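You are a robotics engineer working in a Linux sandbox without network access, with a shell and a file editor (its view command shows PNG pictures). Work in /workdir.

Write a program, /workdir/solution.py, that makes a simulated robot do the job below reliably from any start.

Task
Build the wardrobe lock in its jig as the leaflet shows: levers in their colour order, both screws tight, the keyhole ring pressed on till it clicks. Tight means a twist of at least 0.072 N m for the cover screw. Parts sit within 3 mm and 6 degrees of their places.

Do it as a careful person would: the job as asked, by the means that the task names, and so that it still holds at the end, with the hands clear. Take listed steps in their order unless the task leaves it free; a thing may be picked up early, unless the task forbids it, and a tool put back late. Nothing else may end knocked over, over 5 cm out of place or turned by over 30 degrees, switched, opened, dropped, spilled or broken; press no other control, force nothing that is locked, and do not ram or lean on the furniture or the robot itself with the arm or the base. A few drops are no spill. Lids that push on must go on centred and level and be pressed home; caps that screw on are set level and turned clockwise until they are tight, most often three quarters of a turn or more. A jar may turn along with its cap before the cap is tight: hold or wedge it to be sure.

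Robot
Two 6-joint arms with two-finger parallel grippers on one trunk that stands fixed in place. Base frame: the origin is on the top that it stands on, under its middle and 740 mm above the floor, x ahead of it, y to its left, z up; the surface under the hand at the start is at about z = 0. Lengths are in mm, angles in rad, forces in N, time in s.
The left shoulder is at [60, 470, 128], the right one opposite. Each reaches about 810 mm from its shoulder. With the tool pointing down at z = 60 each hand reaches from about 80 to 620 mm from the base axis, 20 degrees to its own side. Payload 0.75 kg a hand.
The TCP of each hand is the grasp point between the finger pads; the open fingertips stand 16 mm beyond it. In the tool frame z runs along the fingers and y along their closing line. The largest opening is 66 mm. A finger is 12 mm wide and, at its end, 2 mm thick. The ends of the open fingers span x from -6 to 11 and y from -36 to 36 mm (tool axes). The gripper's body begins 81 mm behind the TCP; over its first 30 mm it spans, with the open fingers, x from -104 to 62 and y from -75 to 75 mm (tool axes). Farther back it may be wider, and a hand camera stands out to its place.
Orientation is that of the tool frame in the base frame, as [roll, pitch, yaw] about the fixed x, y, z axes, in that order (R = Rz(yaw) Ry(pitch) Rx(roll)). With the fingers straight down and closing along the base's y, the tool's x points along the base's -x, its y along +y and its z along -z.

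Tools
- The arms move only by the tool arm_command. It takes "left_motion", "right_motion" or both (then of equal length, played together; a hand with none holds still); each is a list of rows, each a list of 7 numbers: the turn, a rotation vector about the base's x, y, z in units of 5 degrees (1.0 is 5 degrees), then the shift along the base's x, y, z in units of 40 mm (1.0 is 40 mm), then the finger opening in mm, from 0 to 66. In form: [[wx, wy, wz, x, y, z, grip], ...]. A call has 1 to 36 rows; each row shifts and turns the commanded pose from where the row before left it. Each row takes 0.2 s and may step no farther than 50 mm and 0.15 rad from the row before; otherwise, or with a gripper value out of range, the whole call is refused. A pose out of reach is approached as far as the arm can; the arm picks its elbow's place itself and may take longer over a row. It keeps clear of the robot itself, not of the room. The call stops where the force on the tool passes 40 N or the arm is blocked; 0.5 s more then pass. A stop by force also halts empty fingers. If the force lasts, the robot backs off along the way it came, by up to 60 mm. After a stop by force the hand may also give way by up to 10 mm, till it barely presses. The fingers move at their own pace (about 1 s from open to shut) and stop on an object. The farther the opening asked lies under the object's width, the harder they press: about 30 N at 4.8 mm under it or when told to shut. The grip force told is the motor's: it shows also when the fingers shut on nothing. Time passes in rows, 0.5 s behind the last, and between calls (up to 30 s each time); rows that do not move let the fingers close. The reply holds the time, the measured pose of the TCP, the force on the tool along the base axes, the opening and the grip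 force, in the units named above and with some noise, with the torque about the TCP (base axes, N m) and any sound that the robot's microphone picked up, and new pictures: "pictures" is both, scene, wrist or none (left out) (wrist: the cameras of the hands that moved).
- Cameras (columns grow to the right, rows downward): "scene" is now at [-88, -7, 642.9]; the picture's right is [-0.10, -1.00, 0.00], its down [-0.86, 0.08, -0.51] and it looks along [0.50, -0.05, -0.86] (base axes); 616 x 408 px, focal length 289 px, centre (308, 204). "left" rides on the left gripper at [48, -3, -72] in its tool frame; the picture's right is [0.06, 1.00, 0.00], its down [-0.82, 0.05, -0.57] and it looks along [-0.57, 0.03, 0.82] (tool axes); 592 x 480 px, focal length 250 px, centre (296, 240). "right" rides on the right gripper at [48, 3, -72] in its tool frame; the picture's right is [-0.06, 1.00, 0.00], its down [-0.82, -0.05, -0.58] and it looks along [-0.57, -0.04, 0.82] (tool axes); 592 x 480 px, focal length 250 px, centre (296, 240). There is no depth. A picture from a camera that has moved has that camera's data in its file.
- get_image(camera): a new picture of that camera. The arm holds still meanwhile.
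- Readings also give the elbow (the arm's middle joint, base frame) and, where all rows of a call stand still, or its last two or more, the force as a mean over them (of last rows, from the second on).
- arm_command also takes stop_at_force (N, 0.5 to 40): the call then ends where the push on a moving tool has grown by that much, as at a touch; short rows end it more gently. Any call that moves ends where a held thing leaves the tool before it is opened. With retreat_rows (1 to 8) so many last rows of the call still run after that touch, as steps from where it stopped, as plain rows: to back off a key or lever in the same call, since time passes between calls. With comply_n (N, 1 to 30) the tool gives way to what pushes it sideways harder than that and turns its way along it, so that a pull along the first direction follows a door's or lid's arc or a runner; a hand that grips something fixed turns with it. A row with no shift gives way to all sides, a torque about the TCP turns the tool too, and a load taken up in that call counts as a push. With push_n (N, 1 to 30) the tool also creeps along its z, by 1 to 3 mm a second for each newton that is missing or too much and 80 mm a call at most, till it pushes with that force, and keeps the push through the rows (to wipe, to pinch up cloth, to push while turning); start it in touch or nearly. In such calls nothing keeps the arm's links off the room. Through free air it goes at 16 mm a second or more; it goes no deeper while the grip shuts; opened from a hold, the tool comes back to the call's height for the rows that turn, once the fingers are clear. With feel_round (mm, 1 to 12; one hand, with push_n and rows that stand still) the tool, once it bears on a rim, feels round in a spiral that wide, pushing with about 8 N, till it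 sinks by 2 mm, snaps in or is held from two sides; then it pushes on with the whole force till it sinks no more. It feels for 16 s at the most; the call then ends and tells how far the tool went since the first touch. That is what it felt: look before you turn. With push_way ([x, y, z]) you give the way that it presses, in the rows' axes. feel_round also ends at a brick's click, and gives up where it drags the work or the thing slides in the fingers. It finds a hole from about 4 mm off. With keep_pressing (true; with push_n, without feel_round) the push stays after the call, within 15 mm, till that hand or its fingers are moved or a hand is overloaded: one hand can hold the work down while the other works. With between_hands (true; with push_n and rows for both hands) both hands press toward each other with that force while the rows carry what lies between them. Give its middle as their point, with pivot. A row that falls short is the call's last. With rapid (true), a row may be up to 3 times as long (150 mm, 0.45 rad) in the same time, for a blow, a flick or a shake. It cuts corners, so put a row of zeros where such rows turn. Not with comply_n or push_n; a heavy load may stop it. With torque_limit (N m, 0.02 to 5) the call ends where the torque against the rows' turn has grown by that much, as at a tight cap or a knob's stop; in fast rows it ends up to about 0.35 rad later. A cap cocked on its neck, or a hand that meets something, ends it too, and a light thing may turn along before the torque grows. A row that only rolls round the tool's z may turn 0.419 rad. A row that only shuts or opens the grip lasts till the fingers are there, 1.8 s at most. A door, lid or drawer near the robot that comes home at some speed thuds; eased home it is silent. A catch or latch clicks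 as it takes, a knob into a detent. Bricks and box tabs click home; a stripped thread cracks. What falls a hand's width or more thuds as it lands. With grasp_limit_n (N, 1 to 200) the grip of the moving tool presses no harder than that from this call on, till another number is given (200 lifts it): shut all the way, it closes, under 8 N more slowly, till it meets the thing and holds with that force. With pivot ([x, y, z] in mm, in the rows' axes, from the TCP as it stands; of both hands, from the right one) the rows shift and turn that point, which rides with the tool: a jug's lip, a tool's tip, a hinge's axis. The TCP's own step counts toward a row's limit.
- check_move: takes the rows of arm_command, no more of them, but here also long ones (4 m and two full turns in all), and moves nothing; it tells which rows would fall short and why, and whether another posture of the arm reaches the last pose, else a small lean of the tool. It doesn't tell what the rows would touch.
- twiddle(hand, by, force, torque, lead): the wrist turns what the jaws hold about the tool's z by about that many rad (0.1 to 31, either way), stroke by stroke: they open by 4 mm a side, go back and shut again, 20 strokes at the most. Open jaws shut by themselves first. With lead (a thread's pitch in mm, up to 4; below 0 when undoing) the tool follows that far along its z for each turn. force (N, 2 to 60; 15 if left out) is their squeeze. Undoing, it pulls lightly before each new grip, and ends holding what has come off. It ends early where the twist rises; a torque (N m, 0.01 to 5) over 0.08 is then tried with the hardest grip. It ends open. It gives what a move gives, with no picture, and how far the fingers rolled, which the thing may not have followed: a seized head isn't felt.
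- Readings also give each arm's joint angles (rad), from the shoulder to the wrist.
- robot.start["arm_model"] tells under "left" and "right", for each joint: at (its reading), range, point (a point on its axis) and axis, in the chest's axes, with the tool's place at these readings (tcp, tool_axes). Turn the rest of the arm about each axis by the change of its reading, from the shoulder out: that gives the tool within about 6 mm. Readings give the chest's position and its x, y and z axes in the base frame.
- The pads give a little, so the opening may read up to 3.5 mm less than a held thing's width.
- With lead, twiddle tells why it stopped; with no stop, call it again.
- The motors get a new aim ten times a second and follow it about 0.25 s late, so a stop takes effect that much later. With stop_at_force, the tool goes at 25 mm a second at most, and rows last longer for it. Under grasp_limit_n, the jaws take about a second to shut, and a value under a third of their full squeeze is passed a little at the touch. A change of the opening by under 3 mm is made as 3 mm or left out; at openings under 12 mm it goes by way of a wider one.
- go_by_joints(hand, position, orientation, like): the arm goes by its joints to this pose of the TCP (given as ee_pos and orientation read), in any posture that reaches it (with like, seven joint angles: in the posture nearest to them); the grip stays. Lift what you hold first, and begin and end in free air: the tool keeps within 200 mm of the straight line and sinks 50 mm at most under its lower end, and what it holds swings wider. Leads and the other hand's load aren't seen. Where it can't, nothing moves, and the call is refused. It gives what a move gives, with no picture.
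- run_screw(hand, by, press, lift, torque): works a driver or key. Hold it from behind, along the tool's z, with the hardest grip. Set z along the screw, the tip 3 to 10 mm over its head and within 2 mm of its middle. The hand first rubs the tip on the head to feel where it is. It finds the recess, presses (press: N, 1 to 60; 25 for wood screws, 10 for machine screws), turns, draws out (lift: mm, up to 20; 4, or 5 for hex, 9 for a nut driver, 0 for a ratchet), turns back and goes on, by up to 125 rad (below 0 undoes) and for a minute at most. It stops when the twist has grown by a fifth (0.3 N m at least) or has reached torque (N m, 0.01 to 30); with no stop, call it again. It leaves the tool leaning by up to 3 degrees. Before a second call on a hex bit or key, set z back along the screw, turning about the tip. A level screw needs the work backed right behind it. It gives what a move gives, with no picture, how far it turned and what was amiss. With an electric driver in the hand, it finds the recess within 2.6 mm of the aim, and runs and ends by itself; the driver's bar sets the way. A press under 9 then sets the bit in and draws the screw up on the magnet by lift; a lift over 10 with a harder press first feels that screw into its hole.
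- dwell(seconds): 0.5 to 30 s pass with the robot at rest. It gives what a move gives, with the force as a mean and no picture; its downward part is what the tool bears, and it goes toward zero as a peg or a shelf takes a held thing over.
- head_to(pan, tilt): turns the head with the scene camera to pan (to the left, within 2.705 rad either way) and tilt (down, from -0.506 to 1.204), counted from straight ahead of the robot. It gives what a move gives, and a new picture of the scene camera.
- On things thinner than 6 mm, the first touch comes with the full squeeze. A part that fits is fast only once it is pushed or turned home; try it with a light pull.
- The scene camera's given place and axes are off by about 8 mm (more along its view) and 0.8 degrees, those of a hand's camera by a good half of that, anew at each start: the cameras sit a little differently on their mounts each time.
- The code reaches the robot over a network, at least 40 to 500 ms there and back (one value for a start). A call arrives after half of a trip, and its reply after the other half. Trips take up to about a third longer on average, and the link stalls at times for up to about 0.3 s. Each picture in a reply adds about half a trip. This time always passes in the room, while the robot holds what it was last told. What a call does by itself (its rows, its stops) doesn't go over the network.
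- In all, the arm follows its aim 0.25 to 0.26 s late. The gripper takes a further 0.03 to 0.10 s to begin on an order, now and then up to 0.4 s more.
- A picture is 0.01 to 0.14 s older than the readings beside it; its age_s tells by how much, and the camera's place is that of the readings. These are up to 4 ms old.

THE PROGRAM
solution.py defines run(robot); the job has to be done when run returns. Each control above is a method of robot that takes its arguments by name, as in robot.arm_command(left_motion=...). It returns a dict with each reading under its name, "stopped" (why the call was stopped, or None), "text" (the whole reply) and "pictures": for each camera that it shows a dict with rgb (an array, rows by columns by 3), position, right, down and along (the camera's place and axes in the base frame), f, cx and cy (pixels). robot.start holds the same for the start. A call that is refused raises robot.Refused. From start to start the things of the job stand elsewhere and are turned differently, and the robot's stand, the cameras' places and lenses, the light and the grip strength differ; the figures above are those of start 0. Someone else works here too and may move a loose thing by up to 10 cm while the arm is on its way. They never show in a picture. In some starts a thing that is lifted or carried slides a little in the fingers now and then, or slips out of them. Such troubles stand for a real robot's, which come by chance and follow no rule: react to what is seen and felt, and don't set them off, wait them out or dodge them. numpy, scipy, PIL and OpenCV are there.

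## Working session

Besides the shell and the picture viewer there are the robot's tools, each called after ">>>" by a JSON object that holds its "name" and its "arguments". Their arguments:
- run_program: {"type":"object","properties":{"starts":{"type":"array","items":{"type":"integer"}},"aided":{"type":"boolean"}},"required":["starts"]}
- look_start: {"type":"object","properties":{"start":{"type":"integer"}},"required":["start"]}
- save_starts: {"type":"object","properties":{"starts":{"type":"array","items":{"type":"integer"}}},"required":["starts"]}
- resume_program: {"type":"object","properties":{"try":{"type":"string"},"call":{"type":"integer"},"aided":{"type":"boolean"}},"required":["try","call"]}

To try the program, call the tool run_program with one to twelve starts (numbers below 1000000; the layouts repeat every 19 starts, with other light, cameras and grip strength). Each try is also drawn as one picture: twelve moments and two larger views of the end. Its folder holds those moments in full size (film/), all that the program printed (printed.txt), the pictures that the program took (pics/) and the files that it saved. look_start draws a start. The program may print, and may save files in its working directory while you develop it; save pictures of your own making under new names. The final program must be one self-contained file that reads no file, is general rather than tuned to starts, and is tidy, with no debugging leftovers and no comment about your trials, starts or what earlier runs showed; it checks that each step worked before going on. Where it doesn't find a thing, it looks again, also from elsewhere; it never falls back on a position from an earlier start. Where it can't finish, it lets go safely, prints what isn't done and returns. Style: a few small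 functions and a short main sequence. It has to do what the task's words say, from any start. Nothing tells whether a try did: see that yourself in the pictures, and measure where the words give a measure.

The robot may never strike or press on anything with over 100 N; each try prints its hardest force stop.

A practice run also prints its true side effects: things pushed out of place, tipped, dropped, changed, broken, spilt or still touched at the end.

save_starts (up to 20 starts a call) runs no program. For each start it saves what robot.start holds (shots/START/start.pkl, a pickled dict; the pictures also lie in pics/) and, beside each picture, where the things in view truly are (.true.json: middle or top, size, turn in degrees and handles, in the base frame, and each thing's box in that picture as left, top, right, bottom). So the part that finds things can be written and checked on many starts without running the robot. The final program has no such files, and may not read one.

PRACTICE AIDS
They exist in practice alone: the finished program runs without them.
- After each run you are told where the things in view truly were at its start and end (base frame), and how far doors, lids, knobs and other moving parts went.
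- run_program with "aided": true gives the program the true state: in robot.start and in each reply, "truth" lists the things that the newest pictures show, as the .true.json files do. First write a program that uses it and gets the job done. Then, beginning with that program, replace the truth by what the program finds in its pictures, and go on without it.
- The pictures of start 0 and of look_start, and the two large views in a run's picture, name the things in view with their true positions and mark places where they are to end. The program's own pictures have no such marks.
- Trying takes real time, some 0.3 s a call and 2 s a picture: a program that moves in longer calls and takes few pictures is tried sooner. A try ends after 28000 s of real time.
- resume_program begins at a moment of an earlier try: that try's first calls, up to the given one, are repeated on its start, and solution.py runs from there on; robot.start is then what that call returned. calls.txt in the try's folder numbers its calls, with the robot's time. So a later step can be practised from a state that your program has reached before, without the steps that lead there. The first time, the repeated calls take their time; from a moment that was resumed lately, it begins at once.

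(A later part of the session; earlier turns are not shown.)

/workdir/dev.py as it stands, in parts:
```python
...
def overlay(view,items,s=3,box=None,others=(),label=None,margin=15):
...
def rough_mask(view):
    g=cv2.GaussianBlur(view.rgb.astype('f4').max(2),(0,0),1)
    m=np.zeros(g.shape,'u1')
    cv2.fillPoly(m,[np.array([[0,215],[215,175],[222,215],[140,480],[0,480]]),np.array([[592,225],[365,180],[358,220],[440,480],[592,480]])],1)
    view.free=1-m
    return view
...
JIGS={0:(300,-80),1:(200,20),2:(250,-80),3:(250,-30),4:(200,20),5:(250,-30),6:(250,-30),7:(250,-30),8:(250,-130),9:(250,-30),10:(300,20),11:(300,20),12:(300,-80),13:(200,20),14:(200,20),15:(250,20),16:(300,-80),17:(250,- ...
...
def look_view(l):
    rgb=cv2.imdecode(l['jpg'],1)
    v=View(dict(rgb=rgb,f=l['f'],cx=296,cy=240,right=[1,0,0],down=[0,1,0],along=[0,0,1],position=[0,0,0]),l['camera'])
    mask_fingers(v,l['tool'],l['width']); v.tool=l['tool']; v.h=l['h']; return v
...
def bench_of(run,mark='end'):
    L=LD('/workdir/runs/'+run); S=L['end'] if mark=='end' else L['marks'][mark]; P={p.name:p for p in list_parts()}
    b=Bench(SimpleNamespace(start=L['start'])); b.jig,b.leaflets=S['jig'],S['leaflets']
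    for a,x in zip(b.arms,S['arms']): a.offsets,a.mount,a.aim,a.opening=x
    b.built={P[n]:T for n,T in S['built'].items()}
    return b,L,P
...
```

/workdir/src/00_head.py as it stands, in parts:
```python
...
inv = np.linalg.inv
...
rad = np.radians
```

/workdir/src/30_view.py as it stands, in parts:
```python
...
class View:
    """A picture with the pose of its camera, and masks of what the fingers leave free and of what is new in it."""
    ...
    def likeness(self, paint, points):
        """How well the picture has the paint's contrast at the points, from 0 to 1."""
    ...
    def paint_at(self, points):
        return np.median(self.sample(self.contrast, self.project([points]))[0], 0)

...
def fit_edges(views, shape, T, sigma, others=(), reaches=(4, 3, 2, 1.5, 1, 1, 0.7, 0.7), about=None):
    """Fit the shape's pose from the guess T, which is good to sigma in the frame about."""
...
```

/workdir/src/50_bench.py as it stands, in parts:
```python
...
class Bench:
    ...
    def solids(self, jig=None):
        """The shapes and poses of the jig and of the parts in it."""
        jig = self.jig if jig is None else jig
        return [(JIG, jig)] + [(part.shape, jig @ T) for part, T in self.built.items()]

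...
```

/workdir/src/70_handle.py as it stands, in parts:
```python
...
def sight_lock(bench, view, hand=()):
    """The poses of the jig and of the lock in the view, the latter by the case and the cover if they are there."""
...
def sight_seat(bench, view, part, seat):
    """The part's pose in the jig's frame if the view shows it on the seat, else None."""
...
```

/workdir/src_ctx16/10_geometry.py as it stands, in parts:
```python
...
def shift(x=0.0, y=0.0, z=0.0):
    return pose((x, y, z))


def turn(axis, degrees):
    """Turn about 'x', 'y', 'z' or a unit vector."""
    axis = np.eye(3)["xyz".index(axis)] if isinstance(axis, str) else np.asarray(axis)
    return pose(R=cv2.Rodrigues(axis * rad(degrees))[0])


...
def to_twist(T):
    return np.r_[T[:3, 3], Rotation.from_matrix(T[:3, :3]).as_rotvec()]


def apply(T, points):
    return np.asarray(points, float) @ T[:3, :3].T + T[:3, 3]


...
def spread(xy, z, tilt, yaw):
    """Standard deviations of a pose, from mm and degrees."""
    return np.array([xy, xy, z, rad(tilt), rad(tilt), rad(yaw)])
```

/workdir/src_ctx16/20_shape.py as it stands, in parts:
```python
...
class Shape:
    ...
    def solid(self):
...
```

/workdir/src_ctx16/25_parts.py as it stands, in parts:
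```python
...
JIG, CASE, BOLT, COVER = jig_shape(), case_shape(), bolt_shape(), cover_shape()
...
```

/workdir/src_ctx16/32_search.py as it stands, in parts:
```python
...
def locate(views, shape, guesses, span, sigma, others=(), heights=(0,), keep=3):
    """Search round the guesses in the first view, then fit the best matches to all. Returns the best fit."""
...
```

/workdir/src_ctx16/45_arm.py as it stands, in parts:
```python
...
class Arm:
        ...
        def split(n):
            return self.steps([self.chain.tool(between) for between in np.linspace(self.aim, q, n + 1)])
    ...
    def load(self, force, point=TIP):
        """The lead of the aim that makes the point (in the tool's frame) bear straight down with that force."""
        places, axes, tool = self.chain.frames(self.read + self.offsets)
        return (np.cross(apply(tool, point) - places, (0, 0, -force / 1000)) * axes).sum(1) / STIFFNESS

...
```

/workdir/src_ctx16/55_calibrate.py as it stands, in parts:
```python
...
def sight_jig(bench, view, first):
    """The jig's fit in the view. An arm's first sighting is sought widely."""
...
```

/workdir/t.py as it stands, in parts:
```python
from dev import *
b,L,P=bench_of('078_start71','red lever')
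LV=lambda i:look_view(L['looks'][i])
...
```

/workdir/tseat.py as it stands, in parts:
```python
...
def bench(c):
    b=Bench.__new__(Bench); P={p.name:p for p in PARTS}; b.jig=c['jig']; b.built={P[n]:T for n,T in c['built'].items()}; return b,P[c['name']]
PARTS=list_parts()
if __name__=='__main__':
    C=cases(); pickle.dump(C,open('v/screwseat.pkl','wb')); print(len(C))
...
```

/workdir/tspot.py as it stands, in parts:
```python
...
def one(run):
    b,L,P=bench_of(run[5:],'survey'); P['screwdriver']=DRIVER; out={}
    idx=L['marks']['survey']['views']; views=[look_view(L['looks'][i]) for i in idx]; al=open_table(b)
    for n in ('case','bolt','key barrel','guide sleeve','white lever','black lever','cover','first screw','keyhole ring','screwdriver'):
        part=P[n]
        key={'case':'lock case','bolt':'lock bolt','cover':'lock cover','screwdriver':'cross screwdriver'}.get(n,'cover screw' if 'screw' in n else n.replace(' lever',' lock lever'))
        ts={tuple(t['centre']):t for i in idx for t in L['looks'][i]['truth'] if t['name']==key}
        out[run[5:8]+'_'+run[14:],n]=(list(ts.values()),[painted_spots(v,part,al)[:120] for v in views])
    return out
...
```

```bash
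cd /workdir && sed -n 1,58p src/25_parts.py; ls start0 start0/* pics v | head -70; cat shots/0/pics/*scene.true.json | python -c "
import json,sys
d=json.load(sys.stdin); print(d.keys())
for t in d['things']: print({k:v for k,v in t.items() if k!='box'})"
```

```text
# ---------------------------------------------------------------- the parts
# The lock's frame has its origin under the middle of the case and x toward the levers' pivot.

PIVOT, KEY, GUIDE, BOSSES = (32, 10), (0, -16.5), (-31, -6.3), [(41, -18), (-41, -18)]
FLOOR, RIM, LEAF = 3.0, 21.0, 2.4


def pin(x, y, r, tip, z0, z1, taper=3.0):
    return x, y, 0, [(r, z0), (r, z1 - taper), (tip, z1)]


def uprights(outline, z0, z1):
    return [[(x, y, z0), (x, y, z1)] for x, y in outline]


def jig_shape():
    pins = [(36, 33.3), (-36, 33.3), (36, -33.3), (-36, -33.3), (-56.4, -13.95), (56.4, -12.1)]
    mark = [(-88.9, 9.95), (-67.7, 0.45), (-67.7, 19.45)]
    return Shape([(-10.5, -0.8, box(-89.8, 89.8, -51.3, 51.3))], [pin(x, y, 3.8, 2.15, 0, 9.7, 8.3) for x, y in pins],
                 [loop(mark, 0.25), loop(arc(-78, -40, 7.7), 0.9), loop(arc(78, 40, 7.7), 0.9)], 2.5, False)


def case_shape():
    inner = [(-49, 26), (49, 26), (49, -26), (-49, -26), (-49, -0.3)]
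    wall = ([(-52, -0.3)] + arc(-48.7, -25.7, 3.3, 180, 270) + arc(48.7, -25.7, 3.3, -90, 0)
            + arc(48.7, 25.7, 3.3, 0, 90) + arc(-48.7, 25.7, 3.3, 90, 180)
            + [(-52, 20.6), (-49, 20.6)] + inner)
    posts = [pin(*PIVOT, 2.9, 2.1, FLOOR, 29), pin(*KEY, 2.9, 2.1, FLOOR, 17.5), pin(*GUIDE, 2.4, 1.5, FLOOR, 17.5)]
    bosses = [(x, y, 2.1, [(5.1, FLOOR), (5.1, RIM)]) for x, y in BOSSES]
    lines = [loop(box(-52, 52, -29, 29, 3.3), 0.6), [(x, y, FLOOR) for x, y in inner]]
    return Shape([(0, RIM, wall)], posts + bosses, lines, 2, False)


def bolt_shape():
    plate = [(-26.8, -10), (6.5, -10), (6.5, -5), (15.8, -5), (15.8, -10), (55, -10), (55, 10), (-26.8, 10)]
    head, stump = box(-55, -26.8, -9.7, 9.7), box(-0.4, 2.7, -0.6, 2.6)
    return Shape([(0, 3, plate, box(38, 47.7, -3.15, 3.15)), (0, 16.9, head), (3, 17.3, stump)],
                 lines=uprights(head, 0, 16.9) + uprights(stump, 3, 17.3))


def lever_shape(belly):
    """A lever with its origin in the pivot hole. Its belly and its gate go with its colour."""
    gate = belly - 15.6
    outline = (arc(0, 0, 9, -85, 85) + [(-21.6, 11)] + arc(-52, 8, 3, 90, 180) + arc(-52, -8, 3, 180, 270)
               + [(-45, -11), (-37, -belly), (-27, -belly), (-17.5, -10.2)])
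    window = [(-46.7, -3.75), (-36.8, -3.75), (-36.8, gate - 1), (-32.8, gate - 1), (-32.8, -5), (-25.9, -5),
              (-25.9, 6.3), (-32.8, 6.3), (-32.8, gate + 1), (-36.8, gate + 1), (-36.8, 4.65), (-46.7, 4.65)]
    paint_edge = [(-20.9, -10, LEAF), (-20.9, 10, LEAF)]
    return Shape([(0, LEAF, outline, window, arc(0, 0, 3.3))], (), [paint_edge], 1.2, False)


def cover_shape():
    holes = [arc(*PIVOT, 3.3), arc(*KEY, 6.25)] + [arc(x, y, 2.5) for x, y in BOSSES]
    return Shape([(0, 2, box(-52, 52, -29, 29, 3.4), *holes)], feet=False)


pics:

start0:
pics

start0/pics:
000_left.json
000_left.png
000_right.json
000_right.png
000_scene.json
000_scene.png

v:
M.pkl
a.png
b.png
case.pkl
held.pkl
jig.pkl
jigfits.pkl
kin.pkl
lev.pkl
screwseat.pkl
seat.pkl
up.png
walls.png
dict_keys(['time_s', 'things'])
{'name': 'lock case', 'centre': [212.0, -105.0, 21.0], 'size': [104.0, 58.0, 29.0], 'yaw': 3.0, 'tilt': 8, 'foot_top_z': [0.0, 43.0]}
{'name': 'lock bolt', 'centre': [363.0, -289.0, 31.0], 'size': [110.0, 20.0, 17.0], 'yaw': -90.0, 'tilt': 0, 'foot_top_z': [22.0, 39.0]}
{'name': 'key barrel', 'centre': [120.0, -156.0, 14.0], 'size': [12.0, 12.0, 28.0], 'yaw': 167.0, 'tilt': 0, 'foot_top_z': [0.0, 28.0]}
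{'name': 'red lock lever', 'centre': [401.0, 208.0, 23.0], 'size': [64.0, 27.0, 2.0], 'yaw': -90.0, 'tilt': 0, 'foot_top_z': [22.0, 24.0]}
{'name': 'white lock lever', 'centre': [282.0, 108.0, 23.0], 'size': [64.0, 24.0, 2.0], 'yaw': -90.0, 'tilt': 0, 'foot_top_z': [22.0, 24.0]}
{'name': 'blue lock lever', 'centre': [344.0, 191.0, 23.0], 'size': [64.0, 29.0, 2.0], 'yaw': -81.0, 'tilt': 0, 'foot_top_z': [22.0, 24.0]}
{'name': 'purple lock lever', 'centre': [402.0, 108.0, 23.0], 'size': [64.0, 25.0, 2.0], 'yaw': -90.0, 'tilt': 0, 'foot_top_z': [22.0, 24.0]}
{'name': 'green lock lever', 'centre': [284.0, 208.0, 23.0], 'size': [64.0, 28.0, 2.0], 'yaw': -88.0, 'tilt': 0, 'foot_top_z': [22.0, 24.0]}
{'name': 'black lock lever', 'centre': [341.0, 108.0, 23.0], 'size': [64.0, 26.0, 2.0], 'yaw': -90.0, 'tilt': 0, 'foot_top_z': [22.0, 24.0]}
{'name': 'lock cover', 'centre': [438.0, -290.0, 23.0], 'size': [104.0, 58.0, 2.0], 'yaw': -90.0, 'tilt': 0, 'foot_top_z': [22.0, 24.0]}
{'name': 'cover screw', 'centre': [509.0, -290.0, 4.0], 'size': [9.0, 9.0, 14.0], 'yaw': -59.0, 'tilt': 75, 'foot_top_z': [-4.0, 11.0]}
{'name': 'cover screw', 'centre': [488.0, -180.0, 4.0], 'size': [9.0, 9.0, 14.0], 'yaw': 63.0, 'tilt': 75, 'foot_top_z': [-3.0, 10.0]}
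{'name': 'keyhole ring', 'centre': [478.0, -73.0, 4.0], 'size': [22.0, 22.0, 8.0], 'yaw': -143.0, 'tilt': 0, 'foot_top_z': [0.0, 8.0]}
{'name': 'lock leaflet', 'centre': [629.0, -46.0, 133.0], 'size': [420.0, 193.0, 265.0], 'yaw': -91.0, 'tilt': 0, 'foot_top_z': [0.0, 265.0]}
{'name': 'cross screwdriver', 'centre': [287.0, -436.0, 15.0], 'size': [204.0, 34.0, 31.0], 'yaw': -20.0, 'tilt': 0, 'foot_top_z': [0.0, 31.0], 'handles': [[234.0, -417.0, 15.0]]}
{'name': 'new spring', 'centre': [293.0, 460.0, 20.0], 'size': [24.0, 24.0, 16.0], 'yaw': -90.0, 'tilt': 0, 'foot_top_z': [12.0, 28.0]}
```

```bash
cd /workdir && cat > tbolt.py <<'EOF'
from dev import *
def sight_bolt(bench, view, bolt):
    jig, lock = sight_lock(bench, view)
    others = [solid for solid in bench.solids(jig) if solid[0] in (JIG, CASE, COVER)]
    fits = [fit_edges([view], BOLT, lock @ shift(x) @ bolt.seat, [1,0.4,0.2,*rad([0.2,0.2,0.3])], others, (1.5, 1, 0.7)) for x in (-2.5,-1.25,0,1.25,2.5)]
    fit = max(fits, key=lambda fit: fit.score)
    return jig, lock, fit, fits
for run in sorted(glob.glob('runs/07[2-8]_*/log.pkl')):
    run=run.split('/')[1]
    try: b,L,P=bench_of(run,'tight')
    except KeyError: continue
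    out=[]
    for mark in ('tight','keyhole ring secured'):
        if mark not in L['marks']: continue
        i=L['marks'][mark]['lock_views'][0]; v=look_view(L['looks'][i])
        jig,lock,fit,fits=sight_bolt(b,v,P['bolt'])
        t={x['name']:x['centre'] for x in L['looks'][i]['truth']}
        J=JIGS[int(run.split('start')[1])%19]
        tr=(t['lock bolt'][1]-t['lock case'][1]-11,t['lock bolt'][1]-J[1]-11) if 'lock bolt' in t and 'lock case' in t else None
        out.append('case %5.1f jig %5.1f s %.2f n %3d true %s'%(-(inv(lock)@fit.T)[0,3]-11,-(inv(jig)@fit.T)[0,3]-11,fit.score,fit.count,tr))
    print(run[:3],run[9:],' | '.join(out))
EOF
time python tbolt.py
```

```text
072 22 case  -1.7 jig  -1.0 s 0.89 n  43 true (-2.0, -1.0) | case  -1.6 jig  -0.9 s 0.88 n  44 true (-2.0, -1.0)
072 23 case  -1.9 jig  -1.7 s 0.88 n  42 true (-1.0, -1.0) | case  -1.9 jig  -2.2 s 0.76 n  39 true (-2.0, -2.0)
072 27 case   1.9 jig   1.6 s 0.71 n  51 true (2.0, 2.0) | case   2.1 jig   1.8 s 0.90 n  51 true (2.0, 2.0)
072 32 case  -1.1 jig  -1.2 s 0.78 n  42 true (-1.0, -1.0) | case  -0.5 jig  -1.0 s 0.69 n  44 true (-1.0, -1.0)
072 33 case  -3.0 jig  -2.6 s 0.86 n  41 true (-2.0, -2.0) | case  -3.2 jig  -3.2 s 0.84 n  40 true (-2.0, -2.0)
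074 20 case  -2.6 jig  -2.6 s 0.43 n  40 true (-2.0, -2.0) | case  -2.6 jig  -2.8 s 0.80 n  40 true (-2.0, -2.0)
074 24 case  -1.8 jig  -1.3 s 0.81 n  45 true (-1.0, -1.0) | case  -1.8 jig  -1.1 s 0.78 n  35 true (-2.0, -1.0)
074 25 case  -0.9 jig  -0.4 s 0.76 n  45 true (0.0, 0.0) | case  -1.0 jig   0.1 s 0.70 n  36 true (-1.0, 0.0)
074 26 case  -0.0 jig   0.5 s 0.53 n  47 true (1.0, 1.0) | case  -0.2 jig   0.7 s 0.74 n  48 true (0.0, 1.0)
074 30 case  -0.6 jig   0.3 s 0.58 n  47 true (-1.0, 0.0) | case  -0.5 jig  -0.5 s 0.79 n  47 true (0.0, 0.0)
074 31 case  -1.9 jig  -2.3 s 0.66 n  41 true (-2.0, -2.0) | case  -1.9 jig  -1.7 s 0.72 n  36 true (-1.0, -1.0)
074 35 case  -2.0 jig  -2.7 s 0.83 n  44 true (-3.0, -3.0) | case  -1.9 jig  -2.2 s 0.92 n  41 true (-2.0, -2.0)
074 37 case   2.1 jig   1.9 s 0.84 n  47 true (2.0, 2.0) | case   2.2 jig   1.3 s 0.48 n  50 true (2.0, 2.0)
075 40 case  -2.0 jig  -1.5 s 0.83 n  42 true (-1.0, -1.0) | case  -2.0 jig  -1.5 s 0.89 n  42 true (-1.0, -1.0)
075 44 case  -1.3 jig  -1.0 s 0.60 n  46 true (-1.0, -1.0) | case  -1.2 jig  -0.7 s 0.58 n  45 true (0.0, 0.0)
075 48 case  -1.4 jig  -0.9 s 0.35 n  45 true (-1.0, -1.0) | case  -1.2 jig  -1.5 s 0.39 n  36 true (-1.0, -1.0)
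075 51 case   1.4 jig   1.8 s 0.44 n  49 true (2.0, 2.0) | case   1.4 jig   1.3 s 0.47 n  47 true (2.0, 2.0)
075 52 case  -1.3 jig  -0.8 s 0.86 n  44 true (0.0, 0.0) | case  -1.2 jig  -1.3 s 0.81 n  41 true (-1.0, -1.0)
075 53 case   0.9 jig   1.3 s 0.75 n  49 true (2.0, 2.0) | case  -0.1 jig   0.1 s 0.90 n  44 true (1.0, 1.0)
076 38 case   1.2 jig   0.8 s 0.83 n  49 true (1.0, 1.0) | case   1.2 jig   1.5 s 0.84 n  51 true (1.0, 2.0)
076 39 case  -1.4 jig  -1.4 s 0.76 n  44 true (-1.0, -1.0) | case  -1.7 jig  -2.0 s 0.60 n  32 true (-2.0, -2.0)
076 41 case  -0.2 jig  -0.2 s 0.70 n  46 true (0.0, 0.0) | case  -0.6 jig  -0.4 s 0.64 n  45 true (-1.0, 0.0)
076 42 case  -0.7 jig  -0.8 s 0.91 n  44 true (0.0, 0.0) | case  -0.7 jig  -1.3 s 0.83 n  41 true (-1.0, -1.0)
076 46 case   1.6 jig   2.0 s 0.83 n  47 true (2.0, 2.0) | case   1.4 jig   1.8 s 0.88 n  49 true (2.0, 2.0)
076 50 case  -0.7 jig  -0.7 s 0.73 n  44 true (0.0, 0.0) | case  -0.5 jig  -0.0 s 0.77 n  40 true (-1.0, 0.0)
078 43 case  -1.6 jig  -1.1 s 0.76 n  45 true (-1.0, -1.0) | case  -1.4 jig  -1.0 s 0.90 n  40 true (-1.0, -1.0)
078 49 case   0.7 jig   1.4 s 0.61 n  47 true (2.0, 2.0) | case  -0.0 jig   0.4 s 0.85 n  43 true (1.0, 1.0)
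078 54 case  -0.8 jig  -1.1 s 0.90 n  44 true (-1.0, -1.0) | case  -0.6 jig  -0.9 s 0.94 n  44 true (-1.0, -1.0)
078 59 case  -1.2 jig  -1.0 s 0.92 n  43 true (-1.0, -1.0) | case  -1.2 jig  -0.7 s 0.90 n  35 true (-1.0, -1.0)
078 63 case  -0.1 jig   0.1 s 0.79 n  45 true (1.0, 1.0) | case   0.1 jig   0.9 s 0.73 n  47 true (1.0, 1.0)
078 67 case   0.8 jig   0.7 s 0.74 n  49 true (1.0, 1.0) | case   0.2 jig  -0.1 s 0.75 n  46 true (0.0, 0.0)
078 70 case  -2.8 jig  -1.8 s 0.58 n  43 true (-2.0, -2.0) | case  -2.9 jig  -2.8 s 0.84 n  36 true (-2.0, -2.0)
real	0m16.083s
user	0m15.985s
sys	0m0.251s
```

>>> {"name": "run_program", "arguments": {"starts": [105,106,107,108,109]}}

```text
start 105: the program ran to its end; ended at 2025 s after 986 calls; force stops 0; side effects: none; picture: runs/080_start105/film.png
truly, at the start (base frame, mm): lock case middle [198.0, 108.0, 15.0], turned 48.0 degrees; lock bolt middle [363.0, -189.0, 31.0], turned -90.0 degrees; guide sleeve middle [486.0, 107.0, 9.0], turned 58.0 degrees; key barrel middle [478.0, 18.0, 14.0], turned 48.0 degrees; red lock lever middle [404.0, 315.0, 23.0], turned -96.0 degrees; white lock lever middle [282.0, 208.0, 23.0], turned -90.0 degrees; blue lock lever middle [350.0, 311.0, 23.0], turned -90.0 degrees; purple lock lever middle [402.0, 208.0, 23.0], turned -90.0 degrees; green lock lever middle [280.0, 298.0, 23.0], turned -91.0 degrees; black lock lever middle [342.0, 217.0, 23.0], turned -88.0 degrees; lock cover middle [438.0, -190.0, 23.0], turned -90.0 degrees; cover screw middle [368.0, 106.0, 4.0], turned -79.0 degrees; keyhole ring middle [178.0, 7.0, 4.0], turned -106.0 degrees; lock leaflet middle [632.0, 20.0, 133.0], turned -90.0 degrees; new spring middle [293.0, 560.0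, 20.0], turned -90.0 degrees; cross screwdriver middle [468.0, -328.0, 15.0], turned -6.0 degrees
truly, at the end (base frame, mm): lock case middle [303.0, 20.0, 27.0], turned -90.0 degrees; lock bolt middle [313.0, 32.0, 24.0], turned -90.0 degrees; key barrel middle [287.0, 20.0, 29.0], turned 56.0 degrees; lock cover middle [303.0, 20.0, 34.0], turned -90.0 degrees; cover screw middle [285.0, -21.0, 32.0], turned -162.0 degrees; cover screw middle [285.0, 61.0, 32.0], turned -138.0 degrees; keyhole ring middle [287.0, 20.0, 39.0], turned -83.0 degrees; cross screwdriver middle [464.0, -327.0, 15.0], turned -6.0 degrees; new spring middle [293.0, 560.0, 20.0], turned -90.0 degrees; bridge plate middle [333.0, 740.0, 92.0], turned -90.0 degrees; latch tongue middle [343.0, 740.0, 87.0], turned -90.0 degrees; handle leaflet middle [632.0, 740.0, 133.0], turned -90.0 degrees
Done: the lock is built, both screws are tight and the keyhole ring has clicked.

start 106: the program ran to its end; ended at 1814 s after 891 calls; force stops 0; side effects: none; picture: runs/080_start106/film.png
truly, at the start (base frame, mm): lock case middle [268.0, -181.0, 27.0], turned -146.0 degrees; lock bolt middle [363.0, -189.0, 31.0], turned -90.0 degrees; key barrel middle [203.0, 160.0, 14.0], turned 97.0 degrees; red lock lever middle [406.0, 311.0, 23.0], turned -92.0 degrees; white lock lever middle [282.0, 208.0, 23.0], turned -90.0 degrees; blue lock lever middle [347.0, 309.0, 23.0], turned -84.0 degrees; purple lock lever middle [401.0, 203.0, 23.0], turned -91.0 degrees; green lock lever middle [280.0, 308.0, 23.0], turned -90.0 degrees; black lock lever middle [341.0, 208.0, 23.0], turned -90.0 degrees; lock cover middle [429.0, -193.0, 23.0], turned -91.0 degrees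; cover screw middle [492.0, 256.0, 4.0], turned -82.0 degrees; keyhole ring middle [508.0, -236.0, 4.0], turned -108.0 degrees; lock leaflet middle [629.0, 31.0, 133.0], turned -90.0 degrees; cross screwdriver middle [251.0, -364.0, 15.0], turned 7.0 degrees; new spring middle [293.0, 560.0, 20.0], turned -90.0 degrees
truly, at the end (base frame, mm): lock case middle [303.0, 20.0, 27.0], turned -89.0 degrees; lock bolt middle [313.0, 33.0, 24.0], turned -89.0 degrees; key barrel middle [287.0, 20.0, 29.0], turned 159.0 degrees; lock cover middle [303.0, 20.0, 34.0], turned -89.0 degrees; cover screw middle [286.0, -21.0, 32.0], turned -160.0 degrees; cover screw middle [285.0, 61.0, 32.0], turned 66.0 degrees; keyhole ring middle [287.0, 20.0, 39.0], turned 37.0 degrees; cross screwdriver middle [248.0, -364.0, 15.0], turned 3.0 degrees; new spring middle [293.0, 560.0, 20.0], turned -90.0 degrees; bridge plate middle [333.0, 740.0, 92.0], turned -90.0 degrees; handle leaflet middle [631.0, 740.0, 133.0], turned -90.0 degrees
Done: the lock is built, both screws are tight and the keyhole ring has clicked.

start 107: the program ran to its end; ended at 1890 s after 848 calls; force stops 0; side effects: none; picture: runs/080_start107/film.png
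truly, at the start (base frame, mm): lock case middle [205.0, -311.0, 22.0], turned -33.0 degrees; lock bolt middle [348.0, -293.0, 21.0], turned -89.0 degrees; key barrel middle [120.0, -159.0, 14.0], turned -51.0 degrees; red lock lever middle [401.0, 208.0, 23.0], turned -90.0 degrees; white lock lever middle [282.0, 108.0, 23.0], turned -90.0 degrees; blue lock lever middle [337.0, 207.0, 23.0], turned -92.0 degrees; purple lock lever middle [402.0, 108.0, 23.0], turned -90.0 degrees; green lock lever middle [285.0, 200.0, 23.0], turned -87.0 degrees; black lock lever middle [327.0, 116.0, 19.0], turned -97.0 degrees; lock cover middle [438.0, -290.0, 23.0], turned -90.0 degrees; cover screw middle [490.0, -9.0, 4.0], turned -21.0 degrees; cover screw middle [488.0, -199.0, 4.0], turned -118.0 degrees; keyhole ring middle [502.0, 48.0, 4.0], turned 98.0 degrees; cross screwdriver middle [303.0, -406.0, 15.0], turned 2.0 degrees; lock leaflet middle [632.0, -80.0, 133.0], turned -90.0 degrees; new spring middle [293.0, 460.0, 20.0], turned -90.0 degrees
truly, at the end (base frame, mm): lock case middle [304.0, -80.0, 27.0], turned -90.0 degrees; lock bolt middle [314.0, -66.0, 24.0], turned -90.0 degrees; key barrel middle [287.0, -79.0, 29.0], turned -78.0 degrees; lock cover middle [304.0, -80.0, 39.0], turned -90.0 degrees; cover screw middle [490.0, -9.0, 4.0], turned -21.0 degrees; cover screw middle [488.0, -199.0, 4.0], turned -118.0 degrees; keyhole ring middle [502.0, 48.0, 4.0], turned 98.0 degrees; new spring middle [293.0, 460.0, 20.0], turned -90.0 degrees; cross screwdriver middle [303.0, -406.0, 15.0], turned 2.0 degrees; bridge plate middle [333.0, 640.0, 92.0], turned -90.0 degrees; latch tongue middle [343.0, 640.0, 87.0], turned -90.0 degrees; handle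 leaflet middle [631.0, 640.0, 133.0], turned -90.0 degrees; lock leaflet middle [632.0, -80.0, 133.0], turned -90.0 degrees
Not done: the cover could not be seated. Parts that are not in the lock: cover, first screw, second screw, keyhole ring.

start 108: the program ran to its end; ended at 2768 s after 1304 calls; force stops 1, the hardest at 40 N; side effects: none; picture: runs/080_start108/film.png
truly, at the start (base frame, mm): lock case middle [163.0, -192.0, 27.0], turned -123.0 degrees; lock bolt middle [263.0, -189.0, 31.0], turned -90.0 degrees; key barrel middle [10.0, 212.0, 14.0], turned -55.0 degrees; red lock lever middle [302.0, 295.0, 23.0], turned -95.0 degrees; white lock lever middle [181.0, 208.0, 23.0], turned -86.0 degrees; blue lock lever middle [244.0, 311.0, 23.0], turned -98.0 degrees; purple lock lever middle [302.0, 208.0, 23.0], turned -90.0 degrees; green lock lever middle [180.0, 308.0, 23.0], turned -90.0 degrees; black lock lever middle [241.0, 208.0, 23.0], turned -90.0 degrees; lock cover middle [342.0, -187.0, 23.0], turned -87.0 degrees; cover screw middle [267.0, 72.0, 4.0], turned 6.0 degrees; keyhole ring middle [286.0, 38.0, 4.0], turned 91.0 degrees; cross screwdriver middle [177.0, -329.0, 15.0], turned -14.0 degrees; new spring middle [193.0, 560.0, 20.0], turned -90.0 degrees; bridge plate middle [233.0, 740.0, 92.0], turned -90.0 degrees; latch tongue middle [243.0, 740.0, 87.0], turned -90.0 degrees
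truly, at the end (base frame, mm): lock case middle [203.0, 20.0, 27.0], turned -90.0 degrees; lock bolt middle [213.0, 29.0, 24.0], turned -90.0 degrees; key barrel middle [187.0, 20.0, 29.0], turned 54.0 degrees; lock cover middle [203.0, 20.0, 34.0], turned -91.0 degrees; cover screw middle [185.0, -21.0, 32.0], turned 63.0 degrees; cover screw middle [185.0, 61.0, 32.0], turned 179.0 degrees; keyhole ring middle [187.0, 20.0, 39.0], turned 170.0 degrees; new spring middle [193.0, 560.0, 20.0], turned -90.0 degrees; cross screwdriver middle [174.0, -331.0, 15.0], turned -18.0 degrees; handle leaflet middle [532.0, 740.0, 133.0], turned -90.0 degrees; bridge plate middle [233.0, 740.0, 92.0], turned -90.0 degrees; lock leaflet middle [522.0, -37.0, 133.0], turned -93.0 degrees
Done: the lock is built, both screws are tight and the keyhole ring has clicked.

start 109: the program ran to its end; ended at 3410 s after 1506 calls; force stops 0; side effects: none; picture: runs/080_start109/film.png
truly, at the start (base frame, mm): lock case middle [173.0, -138.0, 27.0], turned 109.0 degrees; lock bolt middle [263.0, -189.0, 31.0], turned -90.0 degrees; guide sleeve middle [396.0, 240.0, 9.0], turned 67.0 degrees; key barrel middle [295.0, 142.0, 14.0], turned -6.0 degrees; red lock lever middle [301.0, 308.0, 23.0], turned -90.0 degrees; white lock lever middle [182.0, 208.0, 23.0], turned -90.0 degrees; blue lock lever middle [238.0, 302.0, 23.0], turned -91.0 degrees; purple lock lever middle [302.0, 226.0, 23.0], turned -94.0 degrees; green lock lever middle [182.0, 314.0, 23.0], turned -95.0 degrees; black lock lever middle [241.0, 208.0, 23.0], turned -90.0 degrees; lock cover middle [329.0, -195.0, 23.0], turned -95.0 degrees; cover screw middle [263.0, -32.0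, 4.0], turned 69.0 degrees; keyhole ring middle [78.0, -15.0, 4.0], turned 39.0 degrees; lock leaflet middle [530.0, -16.0, 133.0], turned -88.0 degrees; new spring middle [193.0, 560.0, 20.0], turned -90.0 degrees; handle leaflet middle [532.0, 740.0, 133.0], turned -90.0 degrees
truly, at the end (base frame, mm): lock case middle [203.0, 20.0, 27.0], turned -90.0 degrees; lock bolt middle [213.0, 29.0, 24.0], turned -90.0 degrees; key barrel middle [186.0, 20.0, 29.0], turned 43.0 degrees; lock cover middle [203.0, 20.0, 34.0], turned -90.0 degrees; cover screw middle [185.0, 61.0, 32.0], turned -165.0 degrees; cover screw middle [185.0, -21.0, 32.0], turned 117.0 degrees; keyhole ring middle [187.0, 20.0, 39.0], turned -7.0 degrees; new spring middle [193.0, 560.0, 20.0], turned -90.0 degrees; cross screwdriver middle [156.0, -328.0, 15.0], turned -12.0 degrees; handle leaflet middle [532.0, 740.0, 133.0], turned -90.0 degrees; latch tongue middle [243.0, 740.0, 87.0], turned -90.0 degrees; bridge plate middle [233.0, 740.0, 92.0], turned -90.0 degrees; lock leaflet middle [530.0, -16.0, 133.0], turned -88.0 degrees
Done: the lock is built, both screws are tight and the keyhole ring has clicked.
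```

```bash
cd /workdir && for r in runs/080_start*; do echo $r $(ls $r/pics/*.png | wc -l) $(ls -lt --time-style=+%H:%M $r/pics | sed -n '2p;$p' | awk '{print $6}'); done; ls runs/080_start107 runs/080_start107/pics | head -20; head -5 runs/080_start107/calls.txt; uptime; ps aux --sort=-%cpu | head -5 | cut -c1-200
```

```text
runs/080_start105 167 00:00 00:00
runs/080_start106 161 00:00 00:00
runs/080_start107 191 00:00 00:00
runs/080_start108 221 00:00 00:00
runs/080_start109 231 00:00 00:00
runs/080_start107:
calls.txt
film
film.png
pics
printed.txt
solution.py

runs/080_start107/pics:
000_left.json
000_left.png
000_right.json
000_right.png
000_scene.json
000_scene.png
004_scene.json
004_scene.png
007_right.json
007_right.png
011_right.json
1 2.5 s arm_command
2 5.6 s arm_command
3 7.0 s head_to
4 12.7 s arm_command
5 12.9 s get_image
 13:28:04 up 16:35,  0 users,  load average: 0.02, 0.03, 0.00
USER       PID %CPU %MEM    VSZ   RSS TTY      STAT START   TIME COMMAND
root         1  0.4  0.3  67012 14772 ?        S<Ll Jan03   4:31 /process_api --firecracker-init --addr 0.0.0.0:2024 --max-ws-buffer-size 32768 --block-local-connections --log-vsock-port 5002 --contro
root     10528  0.1  0.0      0     0 ?        I    13:00   0:02 [kdamond.0]
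root     10158  0.0  0.0      0     0 ?        I    10:22   0:02 [kworker/1:1-events]
```

```bash
cd /workdir && ls runs/080_start107/pics/*.png | xargs -n1 basename | sed 's/.png//; s/_left/l/; s/_right/r/' | tr '\n' ' '; cat > sheet.py <<'EOF'
import sys,glob,cv2,numpy as np
run,a,b=sys.argv[1],int(sys.argv[2]),int(sys.argv[3]); s=float(sys.argv[4]) if len(sys.argv)>4 else .5
F=[f for f in sorted(glob.glob('runs/%s/pics/*.png'%run),key=lambda f:int(f.split('/')[-1].split('_')[0])) if a<=int(f.split('/')[-1].split('_')[0])<=b]
ims=[]
for f in F:
    im=cv2.imread(f)[0:300,120:480]; im=cv2.resize(im,None,fx=s,fy=s,interpolation=cv2.INTER_AREA if s<1 else cv2.INTER_CUBIC); cv2.putText(im,f.split('/')[-1][:-4],(3,14),0,.5,(0,255,255),1); ims.append(im)
n=max(1,int(1500//ims[0].shape[1])); ims+= [0*ims[0]]*(-len(ims)%n)
cv2.imwrite('v/a.png',np.vstack([np.hstack(ims[i:i+n]) for i in range(0,len(ims),n)]))
EOF
python sheet.py 080_start107 330 560 0.6
```

```text
000l 000r 000_scene 004_scene 007r 011r 015r 019r 023r 026r 030l 034l 037l 040l 042l 045l 050r 053r 055r 058r 060r 063r 068l 070l 073l 075l 079r 081r 085r 094r 097r 108r 110r 113r 116r 126r 130r 148r 150r 152r 156r 164r 166r 179r 182r 184r 187r 197r 205r 214r 218l 220l 223l 232l 237l 239l 250l 253r 256r 259r 268r 273r 282r 285l 288l 291l 299l 302l 314l 316l 318l 321l 331l 336l 347l 349l 351l 354l 362l 366l 377l 380r 383r 386r 395r 397r 402l 413l 417l 429l 431l 434r 436r 439r 451r 453r 458l 462r 474r 478r 480r 493r 495r 498r 501r 511r 513r 520r 523r 526r 528r 530r 532r 534r 537l 539l 541l 543l 546l 549r 561r 563r 565r 567r 570r 579r 583r 594r 596r 599l 602l 605l 614l 616l 627l 629l 631l 633l 638r 646r 648r 662r 664r 668l 670l 673l 681l 688l 691l 704l 707l 709l 711l 715r 724r 726r 730r 737r 744r 757r 759r 762l 764l 767l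 775l 782l 794l 796l 798l 800l 804r 812r 815r 818r 822r 834r 836r 839l 841l 844l 855l 860l 871l 873l 875l 877l 881r 889r 891r 904r 906r 
```

View /workdir/v/a.png

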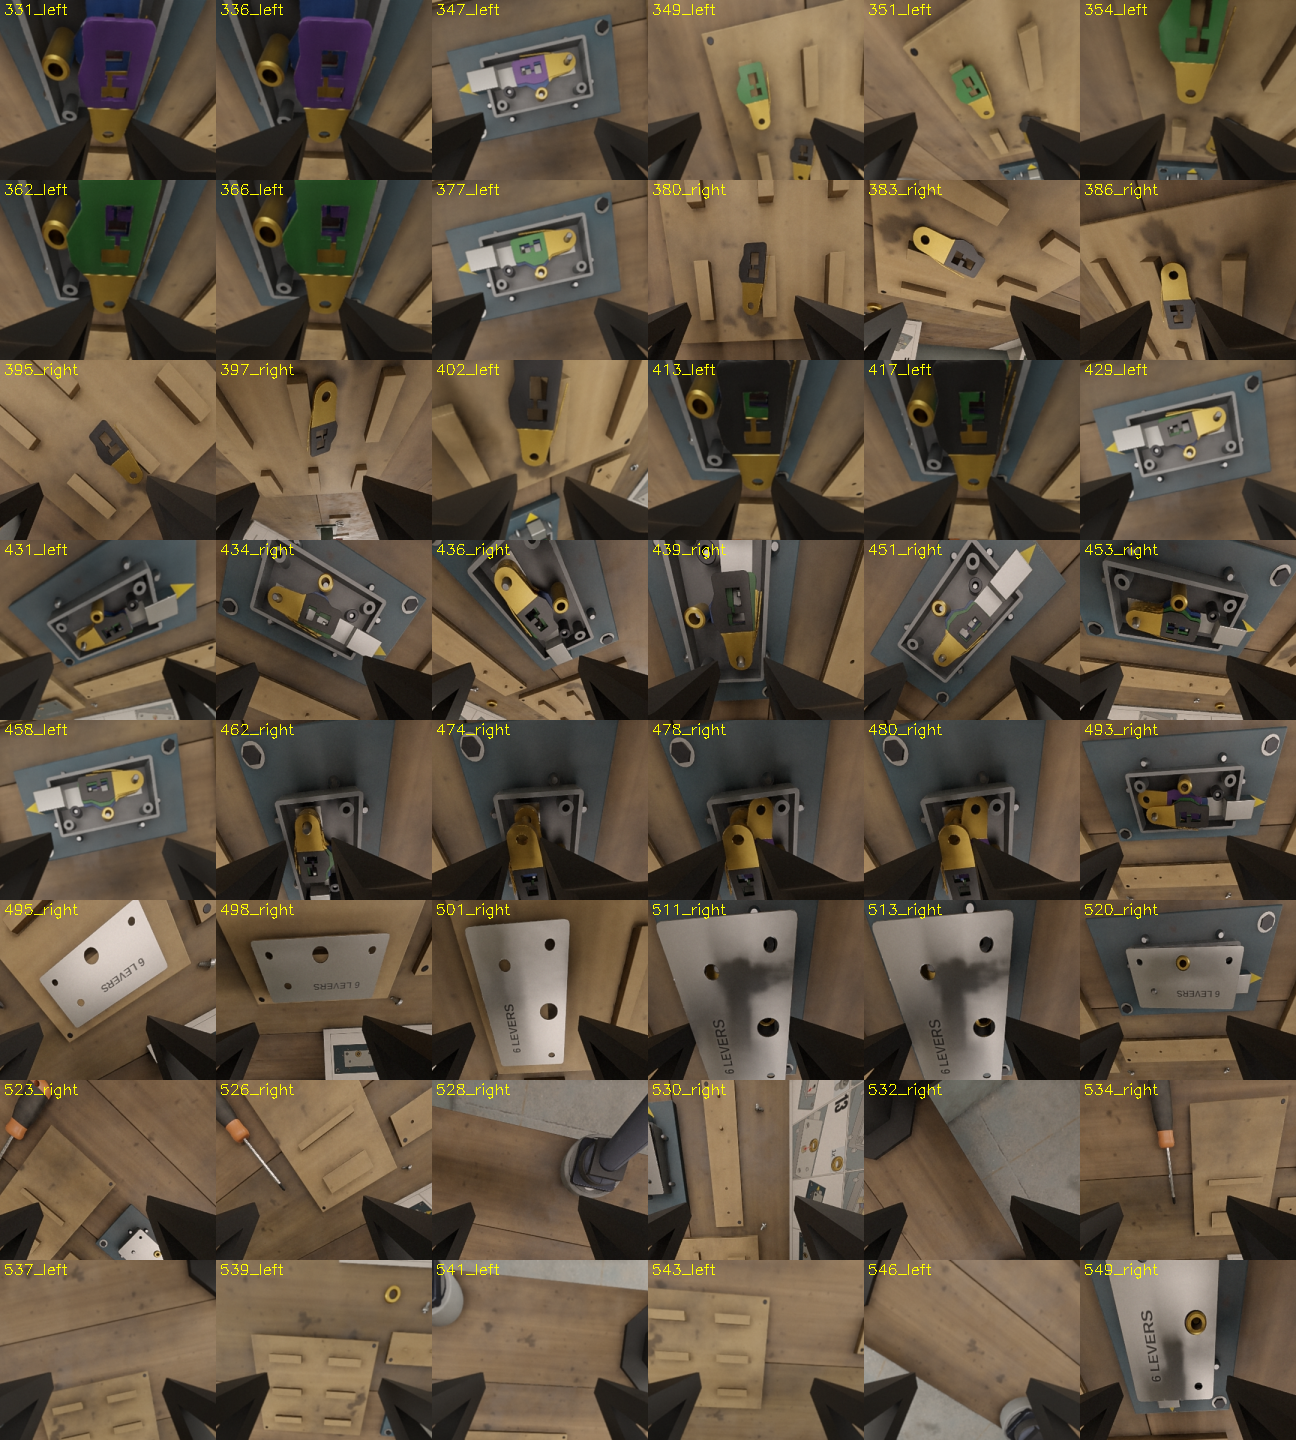

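```bash
cd /workdir && cat runs/080_start107/pics/429_left.json | head -c 600; cat > tun.py <<'EOF'
from dev import *
import dev
b,L,P=bench_of('078_start71','survey')
def load(run,name,xy,yaw=-90):
    d=json.load(open('runs/%s/pics/%s.json'%(run,name))); d['rgb']=cv2.imread('runs/%s/pics/%s.png'%(run,name))[...,::-1].copy()
    v=rough_mask(View(d)); b.jig=shift(xy[0]+3,xy[1],12)@turn('z',yaw)
    f=sight_jig(b,v,True); v.camera=b.jig@inv(f.T)@v.camera; v.jscore=f.score
    return v
if __name__=='__main__':
    dev.note=lambda *a:print('   ',*[round(float(x),2) if isinstance(x,float) else x for x in a])
    names=list(P); part=P['black lever']; ims=[]
    b.built={P[n]:P[n].seat for n in names[:names.index('black lever')]}
    for n in ('429_left','431_left','434_right','436_right','451_right','453_right','458_left','493_right'):
        v=load('080_start107',n,(300,-80)); print(n,round(v.jscore,2))
        sight_seat(b,v,part,part.seat)
        jig,lock=sight_lock(b,v); seat=lock@part.seat
        fit=locate([v],part.shape,[seat],1,spread(0.7,2,2,3),b.solids(jig),np.arange(0,part.entry+2,1.5))
        patch=apply(fit.T,part.patch)
        print('    score',round(fit.score,2),'paint',v.paint_at(patch),'like',v.likeness(part.paint,patch[None]).mean(),to_twist(inv(seat)@fit.T)*[1,1,1,57,57,57])
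        ims.append(cv2.resize(overlay(v,[(part.shape,fit.T)],s=370,margin=25),(370,300)))
    cv2.imwrite('v/a.png',np.vstack([np.hstack(ims[:4]),np.hstack(ims[4:])])[...,::-1])
EOF
time python tun.py
```

```text
{"position": [275.0, -67.4, 192.4], "right": [-0.238, -0.9708, -0.0307], "down": [-0.9459, 0.2245, 0.2342], "along": [-0.2205, 0.0848, -0.9717], "f": 250.5, "cx": 296.0, "cy": 240.0, "age_s": 0.075}429_left 0.61
    seated 0.0 off 0.37 askew 1.03 False 
    score 0.56 paint [-0.34 -0.09  0.18] like 0.26434884202962405 [-0.36 -0.13  1.8   0.31 -0.52  1.02]
431_left 0.62
    seated 0.5 off 1.35 askew 2.76 False 
    score 0.5 paint [-0.3  -0.09 -0.21] like 0.790228674520961 [-0.16  1.28  0.44 -0.09 -1.12  2.74]
434_right 0.64
    seated 0.47 off 0.53 askew 0.31 False 
    score 0.47 paint [-0.3  -0.08 -0.1 ] like 0.5313067237638278 [-0.41 -0.44  0.29 -0.   -0.3   0.28]
436_right 0.5
    seated 0.0 off 2.56 askew 1.35 False 
    score 0.28 paint [-0.26 -0.09  0.25] like 0.1913083275323909 [-0.81 -0.42  5.06  0.46  1.27  0.64]
451_right 0.68
    seated 0.78 off 0.19 askew 2.48 False 
    score 0.78 paint [-0.34 -0.11  0.01] like 0.5429518505540157 [ 0.14 -0.05  0.17 -0.19 -0.84 -2.47]
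453_right 0.41
    seated 0.81 off 2.48 askew 4.14 False 
    score 0.81 paint [-0.22 -0.08 -0.2 ] like 0.5271236809749555 [ 0.26 -0.49  4.67  3.69  1.85 -1.59]
458_left 0.64
    seated 0.71 off 0.53 askew 1.84 False 
    score 0.71 paint [-0.33 -0.1  -0.04] like 0.6123674931571157 [ 0.08 -0.02  1.41 -0.4  -0.36 -1.83]
493_right 0.42
    seated 0.19 off 1.43 askew 0.29 False 
    score 0.19 paint [-0.33 -0.07 -0.32] like 0.5446465389877339 [ 0.05  0.77  4.68  0.07 -0.28 -0.15]
real	0m9.535s
user	0m9.336s
sys	0m0.238s
```

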